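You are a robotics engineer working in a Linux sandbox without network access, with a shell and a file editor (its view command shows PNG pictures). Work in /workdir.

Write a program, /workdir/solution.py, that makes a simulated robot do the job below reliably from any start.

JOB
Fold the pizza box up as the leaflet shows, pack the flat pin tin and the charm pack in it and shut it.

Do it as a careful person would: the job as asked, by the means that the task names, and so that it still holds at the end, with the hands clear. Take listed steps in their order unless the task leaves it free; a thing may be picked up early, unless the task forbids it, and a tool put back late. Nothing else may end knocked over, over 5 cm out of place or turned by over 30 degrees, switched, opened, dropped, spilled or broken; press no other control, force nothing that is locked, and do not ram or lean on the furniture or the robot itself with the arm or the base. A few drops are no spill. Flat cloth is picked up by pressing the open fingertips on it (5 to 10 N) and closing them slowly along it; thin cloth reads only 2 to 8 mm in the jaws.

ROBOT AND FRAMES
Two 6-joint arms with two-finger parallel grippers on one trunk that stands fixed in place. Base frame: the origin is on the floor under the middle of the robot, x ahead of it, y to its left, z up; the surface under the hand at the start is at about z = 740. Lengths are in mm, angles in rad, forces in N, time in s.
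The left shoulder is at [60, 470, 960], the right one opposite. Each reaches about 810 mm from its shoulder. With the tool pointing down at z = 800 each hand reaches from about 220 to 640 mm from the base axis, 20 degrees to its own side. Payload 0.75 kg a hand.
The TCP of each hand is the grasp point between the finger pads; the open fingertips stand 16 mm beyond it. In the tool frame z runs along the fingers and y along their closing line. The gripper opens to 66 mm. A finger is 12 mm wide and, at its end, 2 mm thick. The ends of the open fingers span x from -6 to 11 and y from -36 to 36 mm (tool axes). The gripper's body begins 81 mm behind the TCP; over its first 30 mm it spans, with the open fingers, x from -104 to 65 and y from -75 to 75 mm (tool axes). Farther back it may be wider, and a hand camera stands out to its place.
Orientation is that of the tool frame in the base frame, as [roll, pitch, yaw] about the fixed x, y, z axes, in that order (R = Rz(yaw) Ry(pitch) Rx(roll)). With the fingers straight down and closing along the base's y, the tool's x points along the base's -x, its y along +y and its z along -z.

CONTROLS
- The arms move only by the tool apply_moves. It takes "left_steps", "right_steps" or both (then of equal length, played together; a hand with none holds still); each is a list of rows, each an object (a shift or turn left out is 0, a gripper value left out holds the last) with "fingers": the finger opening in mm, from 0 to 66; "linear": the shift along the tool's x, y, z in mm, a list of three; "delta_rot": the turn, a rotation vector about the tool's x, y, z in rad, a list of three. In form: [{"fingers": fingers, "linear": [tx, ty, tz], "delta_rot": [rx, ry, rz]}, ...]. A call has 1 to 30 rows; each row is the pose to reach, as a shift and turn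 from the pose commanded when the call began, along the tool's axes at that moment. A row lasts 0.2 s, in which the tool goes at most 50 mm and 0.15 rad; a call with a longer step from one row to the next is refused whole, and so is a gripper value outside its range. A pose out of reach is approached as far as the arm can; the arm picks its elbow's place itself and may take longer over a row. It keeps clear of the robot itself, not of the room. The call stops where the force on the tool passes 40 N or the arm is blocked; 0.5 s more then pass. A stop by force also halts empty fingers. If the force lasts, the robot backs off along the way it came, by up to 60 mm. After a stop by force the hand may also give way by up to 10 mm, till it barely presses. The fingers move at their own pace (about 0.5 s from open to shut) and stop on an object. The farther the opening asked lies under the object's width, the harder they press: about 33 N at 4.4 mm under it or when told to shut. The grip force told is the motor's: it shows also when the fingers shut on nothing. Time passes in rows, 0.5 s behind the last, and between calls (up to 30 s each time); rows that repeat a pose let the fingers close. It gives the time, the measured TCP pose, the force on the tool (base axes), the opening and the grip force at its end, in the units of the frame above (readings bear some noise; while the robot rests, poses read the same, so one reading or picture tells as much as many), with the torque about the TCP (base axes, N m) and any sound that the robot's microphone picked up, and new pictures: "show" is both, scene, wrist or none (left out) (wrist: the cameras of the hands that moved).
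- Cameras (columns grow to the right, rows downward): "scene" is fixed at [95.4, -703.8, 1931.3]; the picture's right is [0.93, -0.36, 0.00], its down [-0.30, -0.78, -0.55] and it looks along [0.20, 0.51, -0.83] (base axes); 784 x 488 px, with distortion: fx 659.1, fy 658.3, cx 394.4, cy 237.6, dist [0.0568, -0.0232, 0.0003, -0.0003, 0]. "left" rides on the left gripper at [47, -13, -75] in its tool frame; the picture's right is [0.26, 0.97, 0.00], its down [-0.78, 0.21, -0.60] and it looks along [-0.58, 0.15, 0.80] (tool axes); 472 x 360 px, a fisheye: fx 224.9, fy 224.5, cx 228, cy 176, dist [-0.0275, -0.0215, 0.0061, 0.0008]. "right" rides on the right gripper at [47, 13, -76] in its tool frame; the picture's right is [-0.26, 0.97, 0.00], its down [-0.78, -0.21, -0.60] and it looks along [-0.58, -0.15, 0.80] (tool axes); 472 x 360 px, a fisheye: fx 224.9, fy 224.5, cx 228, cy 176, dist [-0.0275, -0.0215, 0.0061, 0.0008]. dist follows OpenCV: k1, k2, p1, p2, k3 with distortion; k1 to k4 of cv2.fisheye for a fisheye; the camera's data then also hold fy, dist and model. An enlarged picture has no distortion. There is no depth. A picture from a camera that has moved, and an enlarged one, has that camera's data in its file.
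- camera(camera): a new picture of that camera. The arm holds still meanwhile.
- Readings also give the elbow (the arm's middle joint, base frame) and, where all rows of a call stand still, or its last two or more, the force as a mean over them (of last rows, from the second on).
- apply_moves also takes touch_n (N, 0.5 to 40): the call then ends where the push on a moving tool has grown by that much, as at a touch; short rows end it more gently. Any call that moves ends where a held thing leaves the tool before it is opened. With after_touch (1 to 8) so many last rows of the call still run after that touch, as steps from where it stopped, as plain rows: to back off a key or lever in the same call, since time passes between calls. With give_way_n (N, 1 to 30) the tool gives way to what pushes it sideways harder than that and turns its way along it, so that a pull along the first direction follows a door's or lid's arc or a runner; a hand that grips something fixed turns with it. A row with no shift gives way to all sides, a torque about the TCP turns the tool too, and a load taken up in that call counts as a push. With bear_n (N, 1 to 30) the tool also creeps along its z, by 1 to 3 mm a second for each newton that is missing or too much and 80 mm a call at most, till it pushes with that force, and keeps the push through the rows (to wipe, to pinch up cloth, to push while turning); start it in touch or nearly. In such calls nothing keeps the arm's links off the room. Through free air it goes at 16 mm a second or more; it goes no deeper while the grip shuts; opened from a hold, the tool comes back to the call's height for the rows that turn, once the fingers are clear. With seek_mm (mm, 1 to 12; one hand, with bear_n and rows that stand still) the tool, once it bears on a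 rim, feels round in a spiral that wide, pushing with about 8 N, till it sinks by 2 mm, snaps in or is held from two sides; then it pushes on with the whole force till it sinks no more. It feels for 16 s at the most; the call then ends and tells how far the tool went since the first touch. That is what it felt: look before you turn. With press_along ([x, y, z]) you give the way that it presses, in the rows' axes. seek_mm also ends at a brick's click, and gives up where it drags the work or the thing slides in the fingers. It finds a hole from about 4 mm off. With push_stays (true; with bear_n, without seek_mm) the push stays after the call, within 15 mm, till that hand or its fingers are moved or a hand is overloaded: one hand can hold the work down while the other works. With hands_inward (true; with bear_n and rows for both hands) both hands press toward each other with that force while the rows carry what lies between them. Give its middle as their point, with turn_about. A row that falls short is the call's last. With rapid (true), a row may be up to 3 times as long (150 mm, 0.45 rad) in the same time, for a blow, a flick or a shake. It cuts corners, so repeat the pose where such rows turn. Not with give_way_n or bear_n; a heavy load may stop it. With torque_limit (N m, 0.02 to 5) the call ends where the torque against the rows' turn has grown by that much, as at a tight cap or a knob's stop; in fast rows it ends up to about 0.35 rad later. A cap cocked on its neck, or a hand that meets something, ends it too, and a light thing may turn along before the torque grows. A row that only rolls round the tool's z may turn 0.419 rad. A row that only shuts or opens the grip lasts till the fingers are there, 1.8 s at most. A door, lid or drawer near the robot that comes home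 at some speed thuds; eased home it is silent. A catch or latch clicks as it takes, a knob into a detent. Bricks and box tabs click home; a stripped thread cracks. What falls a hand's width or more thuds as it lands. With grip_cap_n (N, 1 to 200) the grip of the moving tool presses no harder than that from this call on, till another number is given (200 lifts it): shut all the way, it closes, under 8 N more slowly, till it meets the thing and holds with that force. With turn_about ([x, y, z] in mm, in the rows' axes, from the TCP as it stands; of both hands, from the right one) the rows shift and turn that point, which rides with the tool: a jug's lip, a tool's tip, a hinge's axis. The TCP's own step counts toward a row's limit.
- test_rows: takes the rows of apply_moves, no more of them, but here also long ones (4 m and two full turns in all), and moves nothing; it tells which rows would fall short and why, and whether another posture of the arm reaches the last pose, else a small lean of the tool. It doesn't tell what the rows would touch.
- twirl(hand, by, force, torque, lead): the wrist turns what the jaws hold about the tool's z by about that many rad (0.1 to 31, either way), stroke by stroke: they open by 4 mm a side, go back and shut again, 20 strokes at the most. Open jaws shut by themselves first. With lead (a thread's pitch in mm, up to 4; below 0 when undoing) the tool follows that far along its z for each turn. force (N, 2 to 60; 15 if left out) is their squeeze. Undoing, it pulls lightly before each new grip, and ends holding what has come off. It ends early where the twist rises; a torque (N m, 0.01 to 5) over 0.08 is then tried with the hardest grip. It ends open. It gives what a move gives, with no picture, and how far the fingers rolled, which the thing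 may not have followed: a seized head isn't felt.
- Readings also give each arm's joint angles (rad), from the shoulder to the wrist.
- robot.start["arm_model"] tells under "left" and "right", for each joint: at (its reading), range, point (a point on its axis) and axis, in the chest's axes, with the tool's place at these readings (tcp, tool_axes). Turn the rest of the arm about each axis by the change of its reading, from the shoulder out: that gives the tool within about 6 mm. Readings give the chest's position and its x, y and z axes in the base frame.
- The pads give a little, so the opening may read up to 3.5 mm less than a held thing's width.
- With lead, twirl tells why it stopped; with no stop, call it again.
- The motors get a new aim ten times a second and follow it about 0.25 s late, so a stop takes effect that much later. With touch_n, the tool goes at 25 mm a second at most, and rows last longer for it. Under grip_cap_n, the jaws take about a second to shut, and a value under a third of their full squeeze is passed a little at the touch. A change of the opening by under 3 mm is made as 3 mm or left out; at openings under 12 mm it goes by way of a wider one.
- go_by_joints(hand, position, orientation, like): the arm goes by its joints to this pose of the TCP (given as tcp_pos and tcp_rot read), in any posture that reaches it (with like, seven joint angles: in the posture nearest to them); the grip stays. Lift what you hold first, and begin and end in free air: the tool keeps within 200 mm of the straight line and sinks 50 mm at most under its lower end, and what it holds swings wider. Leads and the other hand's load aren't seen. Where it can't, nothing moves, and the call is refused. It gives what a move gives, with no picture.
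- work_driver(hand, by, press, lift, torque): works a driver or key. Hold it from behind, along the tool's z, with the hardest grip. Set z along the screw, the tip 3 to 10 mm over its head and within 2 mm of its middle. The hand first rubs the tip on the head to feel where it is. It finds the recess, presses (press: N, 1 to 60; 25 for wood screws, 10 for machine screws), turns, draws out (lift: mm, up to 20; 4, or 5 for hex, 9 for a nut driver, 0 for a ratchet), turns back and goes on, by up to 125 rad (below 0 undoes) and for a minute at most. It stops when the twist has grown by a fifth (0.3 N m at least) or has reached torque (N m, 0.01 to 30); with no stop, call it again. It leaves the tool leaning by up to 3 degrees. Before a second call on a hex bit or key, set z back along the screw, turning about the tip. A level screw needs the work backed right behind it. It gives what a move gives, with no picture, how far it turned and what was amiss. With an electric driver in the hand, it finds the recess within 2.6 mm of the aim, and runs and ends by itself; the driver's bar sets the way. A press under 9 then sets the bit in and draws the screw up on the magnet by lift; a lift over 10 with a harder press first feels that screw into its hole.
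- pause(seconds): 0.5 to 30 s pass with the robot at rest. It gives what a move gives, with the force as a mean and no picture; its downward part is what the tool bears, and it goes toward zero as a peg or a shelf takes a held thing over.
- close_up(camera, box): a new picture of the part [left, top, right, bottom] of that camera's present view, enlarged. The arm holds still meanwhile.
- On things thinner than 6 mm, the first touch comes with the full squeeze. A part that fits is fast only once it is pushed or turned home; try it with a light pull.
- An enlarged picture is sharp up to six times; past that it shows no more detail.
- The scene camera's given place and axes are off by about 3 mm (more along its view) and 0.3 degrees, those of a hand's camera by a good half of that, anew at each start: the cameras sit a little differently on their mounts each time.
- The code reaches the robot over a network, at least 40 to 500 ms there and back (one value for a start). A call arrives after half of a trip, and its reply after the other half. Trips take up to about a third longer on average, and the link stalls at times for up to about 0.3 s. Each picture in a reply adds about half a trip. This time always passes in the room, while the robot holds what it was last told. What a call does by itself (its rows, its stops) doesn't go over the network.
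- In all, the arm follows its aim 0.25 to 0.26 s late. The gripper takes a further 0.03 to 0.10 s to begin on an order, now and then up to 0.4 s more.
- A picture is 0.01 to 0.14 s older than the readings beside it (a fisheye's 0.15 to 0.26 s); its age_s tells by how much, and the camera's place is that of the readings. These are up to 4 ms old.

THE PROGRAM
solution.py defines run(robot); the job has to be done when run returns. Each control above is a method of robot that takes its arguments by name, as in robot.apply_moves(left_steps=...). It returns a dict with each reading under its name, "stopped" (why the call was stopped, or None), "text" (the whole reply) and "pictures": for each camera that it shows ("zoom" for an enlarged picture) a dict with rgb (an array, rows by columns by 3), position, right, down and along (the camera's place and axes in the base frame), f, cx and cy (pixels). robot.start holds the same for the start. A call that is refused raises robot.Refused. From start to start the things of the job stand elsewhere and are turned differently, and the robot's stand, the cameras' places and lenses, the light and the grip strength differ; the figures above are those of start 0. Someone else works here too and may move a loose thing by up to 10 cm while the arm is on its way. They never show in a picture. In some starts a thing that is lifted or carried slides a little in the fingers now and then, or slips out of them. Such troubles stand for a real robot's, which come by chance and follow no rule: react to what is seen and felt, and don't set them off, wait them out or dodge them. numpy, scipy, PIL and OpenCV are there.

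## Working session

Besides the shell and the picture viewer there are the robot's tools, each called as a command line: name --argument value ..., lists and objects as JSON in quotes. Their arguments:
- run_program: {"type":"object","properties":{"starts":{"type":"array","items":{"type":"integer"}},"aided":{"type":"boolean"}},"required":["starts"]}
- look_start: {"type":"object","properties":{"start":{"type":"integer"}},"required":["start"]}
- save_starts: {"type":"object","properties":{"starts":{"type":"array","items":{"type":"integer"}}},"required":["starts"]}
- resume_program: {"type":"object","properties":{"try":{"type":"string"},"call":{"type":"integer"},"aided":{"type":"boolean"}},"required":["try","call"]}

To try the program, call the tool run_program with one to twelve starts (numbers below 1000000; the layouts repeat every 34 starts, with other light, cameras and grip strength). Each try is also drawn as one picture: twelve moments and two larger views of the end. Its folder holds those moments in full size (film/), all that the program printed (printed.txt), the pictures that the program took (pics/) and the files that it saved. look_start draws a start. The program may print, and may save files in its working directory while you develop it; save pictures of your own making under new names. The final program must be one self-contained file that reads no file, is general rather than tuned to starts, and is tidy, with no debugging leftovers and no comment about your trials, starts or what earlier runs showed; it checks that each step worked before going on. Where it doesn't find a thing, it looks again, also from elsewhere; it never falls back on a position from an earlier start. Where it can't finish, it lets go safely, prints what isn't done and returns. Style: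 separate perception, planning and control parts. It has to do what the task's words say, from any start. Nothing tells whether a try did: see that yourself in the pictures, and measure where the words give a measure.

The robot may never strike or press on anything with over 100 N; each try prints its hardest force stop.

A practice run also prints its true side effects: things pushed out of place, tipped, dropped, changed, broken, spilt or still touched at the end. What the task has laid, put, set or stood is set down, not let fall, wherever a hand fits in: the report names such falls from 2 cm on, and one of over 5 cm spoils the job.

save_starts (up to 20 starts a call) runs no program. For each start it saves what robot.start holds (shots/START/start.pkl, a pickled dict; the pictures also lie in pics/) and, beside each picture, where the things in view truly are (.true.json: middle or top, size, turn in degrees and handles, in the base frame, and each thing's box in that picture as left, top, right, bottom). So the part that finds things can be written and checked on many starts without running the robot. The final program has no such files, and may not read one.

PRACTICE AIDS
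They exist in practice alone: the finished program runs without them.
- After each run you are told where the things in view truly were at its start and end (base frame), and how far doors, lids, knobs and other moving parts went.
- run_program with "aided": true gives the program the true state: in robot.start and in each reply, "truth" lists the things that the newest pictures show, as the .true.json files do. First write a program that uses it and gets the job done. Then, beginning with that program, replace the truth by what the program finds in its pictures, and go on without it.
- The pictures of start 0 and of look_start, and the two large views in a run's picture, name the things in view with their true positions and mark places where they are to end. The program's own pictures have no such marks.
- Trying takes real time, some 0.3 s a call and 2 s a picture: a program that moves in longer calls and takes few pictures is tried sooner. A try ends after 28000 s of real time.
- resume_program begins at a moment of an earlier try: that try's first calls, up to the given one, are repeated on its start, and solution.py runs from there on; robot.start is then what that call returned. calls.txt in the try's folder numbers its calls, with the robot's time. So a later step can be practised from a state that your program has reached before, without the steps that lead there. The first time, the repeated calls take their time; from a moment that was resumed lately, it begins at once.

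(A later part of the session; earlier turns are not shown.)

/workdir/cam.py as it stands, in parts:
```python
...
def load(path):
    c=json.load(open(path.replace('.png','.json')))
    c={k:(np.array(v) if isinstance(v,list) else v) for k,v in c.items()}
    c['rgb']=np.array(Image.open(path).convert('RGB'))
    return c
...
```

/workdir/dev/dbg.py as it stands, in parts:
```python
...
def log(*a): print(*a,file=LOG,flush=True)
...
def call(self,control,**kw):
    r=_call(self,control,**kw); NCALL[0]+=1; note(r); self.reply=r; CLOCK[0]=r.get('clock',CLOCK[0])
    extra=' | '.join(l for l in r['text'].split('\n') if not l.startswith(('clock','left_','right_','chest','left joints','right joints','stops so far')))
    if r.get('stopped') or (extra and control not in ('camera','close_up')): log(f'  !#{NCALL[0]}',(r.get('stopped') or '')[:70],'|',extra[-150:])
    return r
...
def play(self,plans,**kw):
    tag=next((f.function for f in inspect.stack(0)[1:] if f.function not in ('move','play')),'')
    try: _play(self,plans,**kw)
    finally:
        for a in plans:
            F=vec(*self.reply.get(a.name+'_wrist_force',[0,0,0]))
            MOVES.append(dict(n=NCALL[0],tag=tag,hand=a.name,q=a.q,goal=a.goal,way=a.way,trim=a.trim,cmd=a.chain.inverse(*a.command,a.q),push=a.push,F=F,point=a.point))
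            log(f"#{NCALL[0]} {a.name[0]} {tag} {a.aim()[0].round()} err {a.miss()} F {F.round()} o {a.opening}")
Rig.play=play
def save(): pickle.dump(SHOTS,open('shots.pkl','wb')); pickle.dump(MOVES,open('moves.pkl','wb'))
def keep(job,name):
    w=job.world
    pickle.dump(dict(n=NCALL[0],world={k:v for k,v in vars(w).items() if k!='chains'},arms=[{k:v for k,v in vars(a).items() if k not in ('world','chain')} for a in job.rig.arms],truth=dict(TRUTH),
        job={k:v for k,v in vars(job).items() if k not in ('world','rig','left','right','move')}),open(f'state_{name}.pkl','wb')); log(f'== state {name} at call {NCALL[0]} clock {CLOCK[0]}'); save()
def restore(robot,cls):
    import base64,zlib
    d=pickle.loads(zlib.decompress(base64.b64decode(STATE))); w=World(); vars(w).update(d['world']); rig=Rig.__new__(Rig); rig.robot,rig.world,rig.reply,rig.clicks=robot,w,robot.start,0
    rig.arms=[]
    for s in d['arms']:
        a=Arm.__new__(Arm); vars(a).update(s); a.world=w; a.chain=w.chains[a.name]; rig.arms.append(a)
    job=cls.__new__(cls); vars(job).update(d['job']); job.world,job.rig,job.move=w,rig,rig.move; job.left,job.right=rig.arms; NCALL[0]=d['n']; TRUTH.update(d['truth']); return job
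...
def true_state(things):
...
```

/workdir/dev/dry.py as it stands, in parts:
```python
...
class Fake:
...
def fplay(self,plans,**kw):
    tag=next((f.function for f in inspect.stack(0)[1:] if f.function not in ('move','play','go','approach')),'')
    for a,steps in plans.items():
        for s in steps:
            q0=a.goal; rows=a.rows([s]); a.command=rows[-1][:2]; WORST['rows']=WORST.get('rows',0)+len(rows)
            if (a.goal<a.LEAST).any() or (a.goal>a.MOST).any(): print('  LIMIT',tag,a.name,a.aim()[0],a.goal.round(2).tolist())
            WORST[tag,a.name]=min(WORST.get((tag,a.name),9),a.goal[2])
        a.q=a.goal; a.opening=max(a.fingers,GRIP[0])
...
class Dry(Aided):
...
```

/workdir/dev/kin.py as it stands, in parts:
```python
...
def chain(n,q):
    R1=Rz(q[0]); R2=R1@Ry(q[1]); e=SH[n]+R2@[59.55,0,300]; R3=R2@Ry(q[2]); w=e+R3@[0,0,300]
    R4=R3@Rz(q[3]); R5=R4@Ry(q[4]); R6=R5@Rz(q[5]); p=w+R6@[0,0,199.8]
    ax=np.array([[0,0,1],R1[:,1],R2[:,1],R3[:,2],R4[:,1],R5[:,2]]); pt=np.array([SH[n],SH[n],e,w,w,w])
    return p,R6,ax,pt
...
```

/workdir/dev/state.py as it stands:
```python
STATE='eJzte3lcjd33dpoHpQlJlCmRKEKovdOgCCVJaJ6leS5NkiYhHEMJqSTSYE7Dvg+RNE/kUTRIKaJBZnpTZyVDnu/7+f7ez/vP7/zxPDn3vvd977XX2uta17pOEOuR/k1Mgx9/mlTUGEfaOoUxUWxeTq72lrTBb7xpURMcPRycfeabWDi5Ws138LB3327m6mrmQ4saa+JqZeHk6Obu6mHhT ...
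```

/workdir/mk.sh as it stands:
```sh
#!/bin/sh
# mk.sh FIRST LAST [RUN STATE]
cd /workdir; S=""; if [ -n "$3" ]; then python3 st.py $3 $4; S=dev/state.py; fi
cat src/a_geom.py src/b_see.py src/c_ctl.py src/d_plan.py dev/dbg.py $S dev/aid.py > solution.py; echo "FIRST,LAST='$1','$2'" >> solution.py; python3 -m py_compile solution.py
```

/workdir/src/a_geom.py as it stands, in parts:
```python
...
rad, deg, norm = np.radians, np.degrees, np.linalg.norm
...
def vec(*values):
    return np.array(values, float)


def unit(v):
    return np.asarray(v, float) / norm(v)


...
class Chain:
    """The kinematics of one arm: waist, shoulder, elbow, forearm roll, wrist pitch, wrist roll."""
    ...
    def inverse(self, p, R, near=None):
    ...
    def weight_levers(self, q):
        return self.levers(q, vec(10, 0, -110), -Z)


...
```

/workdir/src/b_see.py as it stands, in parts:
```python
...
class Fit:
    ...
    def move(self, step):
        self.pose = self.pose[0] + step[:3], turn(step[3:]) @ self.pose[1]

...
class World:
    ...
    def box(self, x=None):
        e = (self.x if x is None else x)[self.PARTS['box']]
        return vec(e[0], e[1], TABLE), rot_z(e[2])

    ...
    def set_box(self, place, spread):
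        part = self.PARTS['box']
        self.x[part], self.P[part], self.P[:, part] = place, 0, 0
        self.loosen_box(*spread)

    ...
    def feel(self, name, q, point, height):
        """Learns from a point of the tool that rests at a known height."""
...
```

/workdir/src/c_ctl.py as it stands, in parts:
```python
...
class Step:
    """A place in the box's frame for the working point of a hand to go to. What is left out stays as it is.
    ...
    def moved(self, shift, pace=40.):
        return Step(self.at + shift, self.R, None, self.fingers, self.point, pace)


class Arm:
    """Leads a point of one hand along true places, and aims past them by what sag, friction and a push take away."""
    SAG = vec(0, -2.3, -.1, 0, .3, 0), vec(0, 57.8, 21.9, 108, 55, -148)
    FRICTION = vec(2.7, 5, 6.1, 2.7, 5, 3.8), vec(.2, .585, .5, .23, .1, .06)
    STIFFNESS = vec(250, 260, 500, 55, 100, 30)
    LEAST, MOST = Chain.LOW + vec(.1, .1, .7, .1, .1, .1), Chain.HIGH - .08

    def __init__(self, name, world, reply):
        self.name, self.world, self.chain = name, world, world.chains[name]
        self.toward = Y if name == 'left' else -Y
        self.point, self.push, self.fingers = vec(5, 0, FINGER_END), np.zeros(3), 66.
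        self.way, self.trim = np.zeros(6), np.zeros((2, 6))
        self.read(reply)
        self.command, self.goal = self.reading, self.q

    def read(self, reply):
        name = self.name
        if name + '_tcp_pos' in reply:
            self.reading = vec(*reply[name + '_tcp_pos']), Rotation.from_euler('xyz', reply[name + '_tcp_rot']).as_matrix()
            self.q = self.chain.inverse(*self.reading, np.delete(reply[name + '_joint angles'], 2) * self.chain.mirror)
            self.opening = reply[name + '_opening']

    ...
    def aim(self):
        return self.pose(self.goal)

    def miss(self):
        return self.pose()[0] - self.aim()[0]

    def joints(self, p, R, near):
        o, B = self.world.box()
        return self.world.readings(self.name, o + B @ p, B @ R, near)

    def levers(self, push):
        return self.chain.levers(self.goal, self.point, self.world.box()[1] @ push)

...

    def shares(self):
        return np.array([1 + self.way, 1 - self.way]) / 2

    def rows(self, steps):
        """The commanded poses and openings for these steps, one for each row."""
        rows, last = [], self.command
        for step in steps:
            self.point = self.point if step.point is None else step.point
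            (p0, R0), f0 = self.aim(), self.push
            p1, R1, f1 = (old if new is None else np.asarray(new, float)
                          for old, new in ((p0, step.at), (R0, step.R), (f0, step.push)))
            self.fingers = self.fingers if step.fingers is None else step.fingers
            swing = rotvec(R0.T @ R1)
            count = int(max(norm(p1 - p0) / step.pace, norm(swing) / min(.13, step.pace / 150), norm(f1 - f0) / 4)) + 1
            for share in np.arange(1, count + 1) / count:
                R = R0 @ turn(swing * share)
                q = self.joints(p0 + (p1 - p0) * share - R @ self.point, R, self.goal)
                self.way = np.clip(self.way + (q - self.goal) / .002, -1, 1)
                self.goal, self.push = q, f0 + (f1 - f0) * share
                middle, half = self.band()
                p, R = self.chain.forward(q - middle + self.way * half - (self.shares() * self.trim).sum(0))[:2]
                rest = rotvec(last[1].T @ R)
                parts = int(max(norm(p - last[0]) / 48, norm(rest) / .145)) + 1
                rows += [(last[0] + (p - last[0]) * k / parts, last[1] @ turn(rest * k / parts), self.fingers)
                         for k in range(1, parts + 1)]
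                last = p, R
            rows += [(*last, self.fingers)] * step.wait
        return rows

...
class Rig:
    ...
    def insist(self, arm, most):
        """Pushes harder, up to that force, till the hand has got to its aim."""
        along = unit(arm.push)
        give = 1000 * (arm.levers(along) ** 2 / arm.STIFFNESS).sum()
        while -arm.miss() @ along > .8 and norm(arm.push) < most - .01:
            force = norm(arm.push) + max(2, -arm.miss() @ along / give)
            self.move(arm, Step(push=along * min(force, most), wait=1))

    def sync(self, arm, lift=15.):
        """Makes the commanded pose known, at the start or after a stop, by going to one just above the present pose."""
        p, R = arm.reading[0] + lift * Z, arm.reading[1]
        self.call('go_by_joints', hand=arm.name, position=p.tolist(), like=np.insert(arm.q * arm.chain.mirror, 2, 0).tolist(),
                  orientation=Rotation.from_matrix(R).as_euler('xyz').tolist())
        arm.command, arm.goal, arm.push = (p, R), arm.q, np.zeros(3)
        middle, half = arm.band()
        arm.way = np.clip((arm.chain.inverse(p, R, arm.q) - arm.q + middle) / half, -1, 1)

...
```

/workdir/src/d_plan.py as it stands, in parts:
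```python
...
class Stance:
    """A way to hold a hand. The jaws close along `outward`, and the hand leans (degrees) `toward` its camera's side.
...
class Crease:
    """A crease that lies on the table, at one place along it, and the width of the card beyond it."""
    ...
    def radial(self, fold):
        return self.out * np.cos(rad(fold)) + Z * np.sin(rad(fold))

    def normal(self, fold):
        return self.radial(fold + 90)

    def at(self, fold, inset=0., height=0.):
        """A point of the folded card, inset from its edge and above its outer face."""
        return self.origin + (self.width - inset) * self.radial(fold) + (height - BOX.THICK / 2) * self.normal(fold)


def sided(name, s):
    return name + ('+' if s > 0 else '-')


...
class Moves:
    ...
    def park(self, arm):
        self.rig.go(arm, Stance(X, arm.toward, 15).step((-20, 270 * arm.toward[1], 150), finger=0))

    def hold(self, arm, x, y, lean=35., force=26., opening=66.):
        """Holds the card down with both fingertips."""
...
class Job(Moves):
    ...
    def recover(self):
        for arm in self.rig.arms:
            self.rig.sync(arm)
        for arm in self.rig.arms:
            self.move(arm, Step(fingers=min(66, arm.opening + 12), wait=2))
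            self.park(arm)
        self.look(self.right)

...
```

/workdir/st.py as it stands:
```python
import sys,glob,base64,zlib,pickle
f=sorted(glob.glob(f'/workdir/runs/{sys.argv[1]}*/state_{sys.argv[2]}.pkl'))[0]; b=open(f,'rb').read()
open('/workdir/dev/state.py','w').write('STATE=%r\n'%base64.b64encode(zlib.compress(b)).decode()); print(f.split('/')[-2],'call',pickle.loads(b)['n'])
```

```bash
cd /workdir; cut -c1-150 runs/061*/log.txt
```

```text
===== calibrate
fingers True
fingers True
#4 r go [ -20. -270.  150.] err [ 0.5  0.5 -0.2] F [ 0. -0.  3.] o 66.0
#5 l calibrate [-60.  90. 130.] err [0.2 0.5 0.2] F [-8. 12.  0.] o 66.0
   fit 0.69 477 [-3.  -0.6  4.4] [-3.2  4.3  9.3] [440.  -40.7]
#7 l calibrate [-40. 140.  70.] err [ 0.8 -0.3  2.5] F [ 1. -2.  4.] o 66.0
   fit 0.82 416 [-0.3  0.5 -2.3] [-0.2  0.  -0.1] [440.  -40.7]
#9 l calibrate [-20.  70.  60.] err [-0.6  0.  -1.2] F [-9. 12.  2.] o 66.0
   fit 0.74 325 [ 0.5  0.3 -0.1] [ 0.1 -0.2  0.1] [440.  -40.7]
#11 l go [-20. 270. 150.] err [-0.   0.1 -0.1] F [12. -8. -2.] o 66.0
#12 r calibrate [-60. -90. 130.] err [-0.3 -1.4 -0.3] F [ -9. -10.  -0.] o 66.0
   fit 0.78 423 [-0.4  2.4  0.8] [ 0.  -2.   4.4] [440.  -40.7]
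#14 r calibrate [ -40. -140.   70.] err [-0.  -0.4 -0.8] F [2. 2. 5.] o 66.0
   fit 0.84 347 [-1.7 -1.5 -0.4] [-0.2 -0.3 -0.1] [440.  -40.7]
#16 r calibrate [-20. -70.  60.] err [-0.7  1.1  0.2] F [-9. -8.  2.] o 66.0
   fit 0.76 254 [ 1.2 -0.7 -0.2] [-0.1 -0.2 -0.1] [440.  -40.7]
== state calibrate at call 17 clock 29.4
===== place1
#18 r go [  -0. -200.   78.] err [-0.  -1.2 -0.5] F [3. 2. 4.] o 66.0
  #20 T [440.1 -40.7] -0.0 
#21 r drag [  -0. -200.    3.] err [ 0.9 -1.3  0.2] F [ 7.  5. 15.] o 66.0
#22 r drag [ -35. -264.  113.] err [ 0.8 -0.5  0.3] F [-2. -0. -9.] o 66.0
  #24 T [418.3 -96.8] -2.2 
#25 r go [  -0. -200.   78.] err [ 1.5 -1.3  0.1] F [3. 1. 5.] o 66.0
  #27 T [418.3 -96.8] -2.1 
#28 r drag [  -0. -200.    3.] err [-0.4 -0.3  0.6] F [ 6.  2. 14.] o 66.0
#29 r drag [  -5. -209.  113.] err [ 0.1 -1.   0.3] F [-3.  0. -7.] o 66.0
  #31 T [ 412.2 -104. ] -1.5 
== state place1 at call 31 clock 53.8
===== fold_sides
#32 l go [-45.  10.  78.] err [-1.2  0.5 -3. ] F [-1.  3.  4.] o 66.0
  #34 T [ 412.3 -104. ] -1.5 
#35 l hold [-45.  10.   3.] err [ 1.5 -1.6 -0.1] F [-8. 13. 25.] o 66.0
#36 r go [145. -25.  70.] err [-1.4  1.3 -0.5] F [6. 4. 4.] o 40.0
  #38 T [ 411.9 -103.7] -1.6 
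#39 r lift_edge [145. -25.   0.] err [-1.3  0.7 -0.1] F [-19. -12.   9.] o 39.4
#40 r lift_edge [134. -25.  24.] err [-18.7   5.7 -13.8] F [19. 13. -6.] o 40.0
#41 r lift_edge [168. -25.  75.] err [0.3 0.  0.1] F [-21. -10.   0.] o 40.0
  #43 T [ 405.2 -106.1] -2.9 
#44 r go [145. -25.  70.] err [-4.4 -3.1 -5.2] F [-13.  -8.   2.] o 40.0
  #46 T [ 405.4 -106.1] -2.9 
#47 r lift_edge [145. -25.   0.] err [-0.   0.2  0.3] F [3. 1. 7.] o 39.4
#48 r lift_edge [134. -25.  24.] err [-18.3   6.1 -13.1] F [17. 11. -6.] o 40.0
#49 r lift_edge [168. -25.  75.] err [0.  1.2 2.7] F [-3. -2. -6.] o 40.0
  #51 T [ 401.3 -108.2] -3.7 
#52 l go [-45.  10.  78.] err [-0.   0.4 -1.3] F [-2.  4.  4.] o 66.0
  #54 T [ 402.  -108.2] -3.8 
#55 l hold [-45.  10.   3.] err [ 0.6 -1.9  0. ] F [-8. 13. 24.] o 66.0
#56 r go [145. -25.  70.] err [-0.   0.4  0.3] F [5. 3. 5.] o 40.0
  #58 T [ 402.  -108.2] -3.8 
#59 r lift_edge [145. -25.   0.] err [0.4 0.2 0.3] F [-7. -6.  8.] o 39.6
#60 r lift_edge [134. -25.  24.] err [ -4.2  -3.7 -10. ] F [31. 12. -8.] o 42.8
#61 r lift_edge [168. -25.  75.] err [0.7 0.2 0.8] F [-20. -10.   0.] o 40.0
  #63 T [ 395.8 -110.9] -4.8 
#64 r go [145. -25.  70.] err [-1.4  0.5 -1.9] F [5. 2. 4.] o 40.0
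  #66 T [ 395.7 -111.1] -5.0 
#67 r lift_edge [145. -25.   0.] err [ 0.3  0.1 -0. ] F [14.  7. 11.] o 39.1
#68 r lift_edge [134. -25.  24.] err [-1.2 -2.  -5.1] F [31. 11. -8.] o 43.4
#69 r lift_edge [168. -25.  75.] err [0.2 0.2 0.2] F [-5. -2. -7.] o 40.5
  #71 T [ 393.8 -112.7] -5.8 side+=5.0
Traceback (most recent call last):
  File "solution.py", line 1230, in run
    log('=====',name); getattr(job,name)(); keep(job,name)
                       ~~~~~~~~~~~~~~~~~^^
  File "solution.py", line 1054, in fold_sides
    self.achieve('fold the side walls up', lambda: self.fold(sided('side', s)) > enough, lambda: self.raise_side(s))
    ~~~~~~~~~~~~^^^^^^^^^^^^^^^^^^^^^^^^^^^^^^^^^^^^^^^^^^^^^^^^^^^^^^^^^^^^^^^^^^^^^^^^^^^^^^^^^^^^^^^^^^^^^^^^^^^^
  File "solution.py", line 1024, in achieve
    raise Unfinished(what)
<run_path>.Unfinished: fold the side walls up
```

```bash
cd /workdir && cat > dev/x1.py <<'E'
def quick(job,arm):
    r=job.rig.call('camera',camera=arm.name); things={x['name'].replace('pizza box ',''):x for x in r['truth']}; pose,ang=true_state(things); job.world.set_box(pose,(.4,.1)); job.world.folds=ang; return pose,ang
def trial(job,s,along,lean,tilt,grip,down,top=28,T=2.5):
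    arm,L=job.right,job.left; name=sided('side',s); cr=Crease(name,along); st=Stance(s*X,-Y,lean)
    step=lambda at,**m: st.step(at,tilt,40,**m)
    b=step(cr.at(0,-4,.3),pace=4); job.move(arm,b.moved(40*Z)); p0,_=quick(job,arm)
    job.move(arm,b.moved(10*Z,15),b,Step(push=-3*Z)); e0=arm.miss(); job.feel(arm,.3)
    job.rig.play({arm:[step(cr.at(0,0,.3),push=-6*cr.out-down*Z),step(cr.at(0,1,.3),push=-down*Z-grip*cr.out,wait=2)],L:[Step(push=-26*Z+.4*grip*cr.out)]}); e1=arm.miss(); o1=arm.opening
    job.move(arm,*[step(cr.at(a,1,.3),push=T*cr.normal(a)-grip*cr.radial(a),pace=4) for a in np.linspace(0,top,8)[1:]],Step(wait=1)); e2=arm.miss(); o2=arm.opening
    p1,a1=quick(job,arm)
    job.rig.play({arm:[Step(push=arm.push/3),step(cr.at(top*.7,0,.3),pace=5),step(cr.at(top*.7,-8,.3),push=0*Z,pace=3),step(cr.at(top*.7,-15,.3)+30*Z)],L:[Step(push=-26*Z)]}); p2,a2=quick(job,arm)
    log(f'RES s{s} al{along} lean{lean} tilt{tilt} grip{grip} down{down}: e0 {e0} e1 {e1} o {o1} e2 {e2} o {o2} peak {a1[name]} rest {a2[name]} slid {(p2-p0)[:2]} {deg((p2-p0)[2]):.1f}')
    if a2[name]>1:
        f=step(cr.at(0,10,3),pace=6); job.move(arm,f.moved(30*Z),f,Step(push=-5*Z,wait=1),Step(push=0*Z),f.moved(30*Z))
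def run(robot):
    job=restore(robot,Aided)
    for s,hx,hy,trials in ((1,-55,-20,[(-60,16,6,10,3),(-80,8,6,10,3),(-60,16,0,10,3),(-60,16,6,7,3),(-40,24,6,10,3),(-60,16,12,10,3)]),(-1,45,40,[(20,8,6,10,3),(20,0,6,10,3),(20,8,15,10,3),(20,8,6,7,3),(20,8,6,10,0)])):
        job.park(job.right); job.hold(job.left,hx,hy,38)
        for t in trials:
            try: trial(job,s,*t)
            except Stopped as e: log('RES stop',e); job.recover(); job.hold(job.left,hx,hy,38)
E
cat > mx.sh <<'E'
#!/bin/sh
# mx.sh RUN STATE FILE
cd /workdir; python3 st.py $1 $2; cat src/a_geom.py src/b_see.py src/c_ctl.py src/d_plan.py dev/dbg.py dev/state.py dev/aid.py $3 > solution.py; python3 -m py_compile solution.py
E
chmod +x mx.sh; ./mx.sh 061 place1 dev/x1.py
```

```text
061_start22 call 31
```

resume_program --try "061_start22" --call 31 --aided true

```text
start 22: the program crashed; ended at 176 s after 64 calls; force stops 0; side effects: swap box is still touched; picture: runs/062_start22/film.png
truly, at the start (base frame, mm): pizza box middle [440.0, -40.0, 741.0], turned -180.0 degrees; flat pin tin middle [493.0, 300.0, 756.0], turned -125.0 degrees; pizza box inside top [440.0, -42.0, 743.0], turned -180.0 degrees; charm pack middle [574.0, 252.0, 756.0], turned -116.0 degrees; pizza box inner wall middle [440.0, 136.0, 741.0], turned to 0.0 degrees (shut 90.0, open 0.0); notions board middle [533.0, 276.0, 744.0], turned -121.0 degrees; pizza box wall top middle [440.0, 109.0, 741.0], turned to -0.0 degrees (shut 90.0, open 0.0); pizza box right side middle [324.0, -40.0, 741.0], turned to 0.0 degrees (shut 90.0, open 0.0); pizza box right back ear middle [324.0, -161.0, 741.0], turned to 0.0 degrees (shut 90.0, open 0.0); pizza box front wall middle [440.0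, 81.0, 741.0], turned to -0.0 degrees (shut 90.0, open 0.0); pizza box back wall middle [440.0, -162.0, 741.0], turned to -0.0 degrees (shut 90.0, open 0.0); pizza box right front ear middle [324.0, 82.0, 741.0], turned to -0.0 degrees (shut 90.0, open 0.0); pizza box left front ear middle [556.0, 82.0, 741.0], turned to -0.0 degrees (shut 90.0, open 0.0); pizza box right lid wing middle [334.0, -281.0, 741.0], turned to 0.0 degrees (shut 90.0, open 0.0); pizza box lid middle [440.0, -278.0, 741.0], turned to 0.0 degrees (shut 90.0, open 0.0); pizza box left side middle [556.0, -40.0, 741.0], turned to 0.0 degrees (shut 90.0, open 0.0)
truly, at the end (base frame, mm): pizza box middle [409.0, -109.0, 741.0], turned 176.0 degrees; flat pin tin middle [493.0, 300.0, 756.0], turned -125.0 degrees; pizza box inside top [409.0, -110.0, 743.0], turned 176.0 degrees; charm pack middle [574.0, 252.0, 756.0], turned -116.0 degrees; pizza box left side middle [525.0, -116.0, 745.0], turned to 8.9 degrees (shut 90.0, open 0.0); pizza box front wall middle [416.0, 12.0, 742.0], turned to 0.0 degrees (shut 90.0, open 0.0); pizza box left front ear middle [532.0, 6.0, 745.0], turned to 0.0 degrees (shut 90.0, open 0.0); pizza box wall top middle [418.0, 40.0, 742.0], turned to 0.0 degrees (shut 90.0, open 0.0); pizza box inner wall middle [420.0, 67.0, 742.0], turned to -0.0 degrees (shut 90.0, open 0.0); pizza box right side middle [293.0, -102.0, 742.0], turned to 0.0 degrees (shut 90.0, open 0.0); pizza box back wall middle [401.0, -230.0, 741.0], turned to 0.0 degrees (shut 90.0, open 0.0); pizza box lid middle [394.0, -346.0, 741.0], turned to -0.0 degrees (shut 90.0, open 0.0); pizza box left back ear middle [517.0, -236.0, 745.0], turned to 0.0 degrees (shut 90.0, open 0.0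); pizza box right front ear middle [301.0, 21.0, 742.0], turned to 0.0 degrees (shut 90.0, open 0.0); pizza box lid flap middle [387.0, -457.0, 742.0], turned to 0.0 degrees (shut 90.0, open 0.0); pizza box right lid wing middle [288.0, -342.0, 742.0], turned to 0.1 degrees (shut 90.0, open 0.0)
truly, parts that move: pizza box inner wall turns from 90 (shut) to 0 (open) degrees: 0 at the start, 0 to 0 on the way, -0 at the end; pizza box wall top turns from 90 (shut) to 0 (open) degrees: -0 at the start, -0 to -0 on the way, 0 at the end; pizza box right side turns from 90 (shut) to 0 (open) degrees: 0 at the start, 0 to 0 on the way, 0 at the end; pizza box right back ear turns from 90 (shut) to 0 (open) degrees: 0 at the start, 0 to 0 on the way, 0 at the end; pizza box front wall turns from 90 (shut) to 0 (open) degrees: -0 at the start, -0 to -0 on the way, 0 at the end; pizza box back wall turns from 90 (shut) to 0 (open) degrees: -0 at the start, -0 to -0 on the way, 0 at the end; pizza box right front ear turns from 90 (shut) to 0 (open) degrees: -0 at the start, -0 to -0 on the way, 0 at the end; pizza box left front ear turns from 90 (shut) to 0 (open) degrees: -0 at the start, -0 to -0 on the way, 0 at the end
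Traceback (most recent call last):
  File "solution.py", line 1250, in run
    job.park(job.right); job.hold(job.left,hx,hy,38)
                         ~~~~~~~~^^^^^^^^^^^^^^^^^^^
  File "solution.py", line 754, in hold
    self.move(arm, step.moved(10 * Z, 20), step, Step(push=-force * Z))
    ~~~~~~~~~^^^^^^^^^^^^^^^^^^^^^^^^^^^^^^^^^^^^^^^^^^^^^^^^^^^^^^^^^^
  File "solution.py", line 620, in move
    self.play({arm: steps}, **options)
    ~~~~~~~~~^^^^^^^^^^^^^^^^^^^^^^^^^
  File "solution.py", line 1153, in play
    try: _play(self,plans,**kw)
         ~~~~~^^^^^^^^^^^^^^^^^
  File "solution.py", line 615, in play
    raise Stopped(reply['stopped'] or 'a pose was out of reach')
<run_path>.Stopped: a pose was out of reach
```

```bash
cd /workdir && grep -E 'RES|!#|hold' runs/062*/log.txt | cut -c1-200
```

```text
#36 l hold [-55. -20.   3.] err [ 1.  -1.4 -0. ] F [-7. 12. 27.] o 66.0
RES s1 al-60 lean16 tilt6 grip10 down3: e0 [-1.7  0.8  0.2] e1 [-1.3  1.1  0.2] o 41.9 e2 [-15.9   4.1  -8.4] o 40.0 peak 2.1 rest 2.1 slid [-2.2 -2.3] -1.1
RES s1 al-80 lean8 tilt6 grip10 down3: e0 [-1.1  0.5 -0. ] e1 [-1.4  1.3  0.3] o 41.9 e2 [-3.2 -2.6 -3.8] o 42.9 peak 24.4 rest 7.7 slid [-1.5 -2. ] -0.9
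RES s1 al-60 lean16 tilt0 grip10 down3: e0 [ 0.6 -0.2  3. ] e1 [-0.6  1.2  2. ] o 41.5 e2 [-16.3   3.8 -12.4] o 40.0 peak 8.5 rest 8.5 slid [0.1 0.1] 0.2
RES s1 al-60 lean16 tilt6 grip7 down3: e0 [-0.9 -0.5 -0.8] e1 [-1.1  0.3 -0.7] o 40.8 e2 [-2.4 -1.2 -4.8] o 42.0 peak 28.9 rest 11.5 slid [-0.4 -1. ] -0.3
RES s1 al-40 lean24 tilt6 grip10 down3: e0 [1.8 0.6 0.5] e1 [-2.1 -0.  -0.8] o 41.7 e2 [-4.4 -0.4 -3.9] o 42.3 peak 33.2 rest 14.5 slid [-0.3 -0. ] -0.1
RES s1 al-60 lean16 tilt12 grip10 down3: e0 [-0.6  0.3 -0.6] e1 [-2.8  1.5 -0.1] o 41.1 e2 [-5.8  0.7 -3.7] o 42.1 peak 34.2 rest 15.9 slid [-0.2 -0.1] -0.1
  !#95  | left hand out of reach, approached as far as the arm can: row 14 (row 14: joint 2 at its end (1 is at the shoulder); short by 12.0 mm and 0.017 rad)
#95 l hold [45. 40.  3.] err [ 1.8  0.4 -0.3] F [ 17. -17.  16.] o 65.8
```

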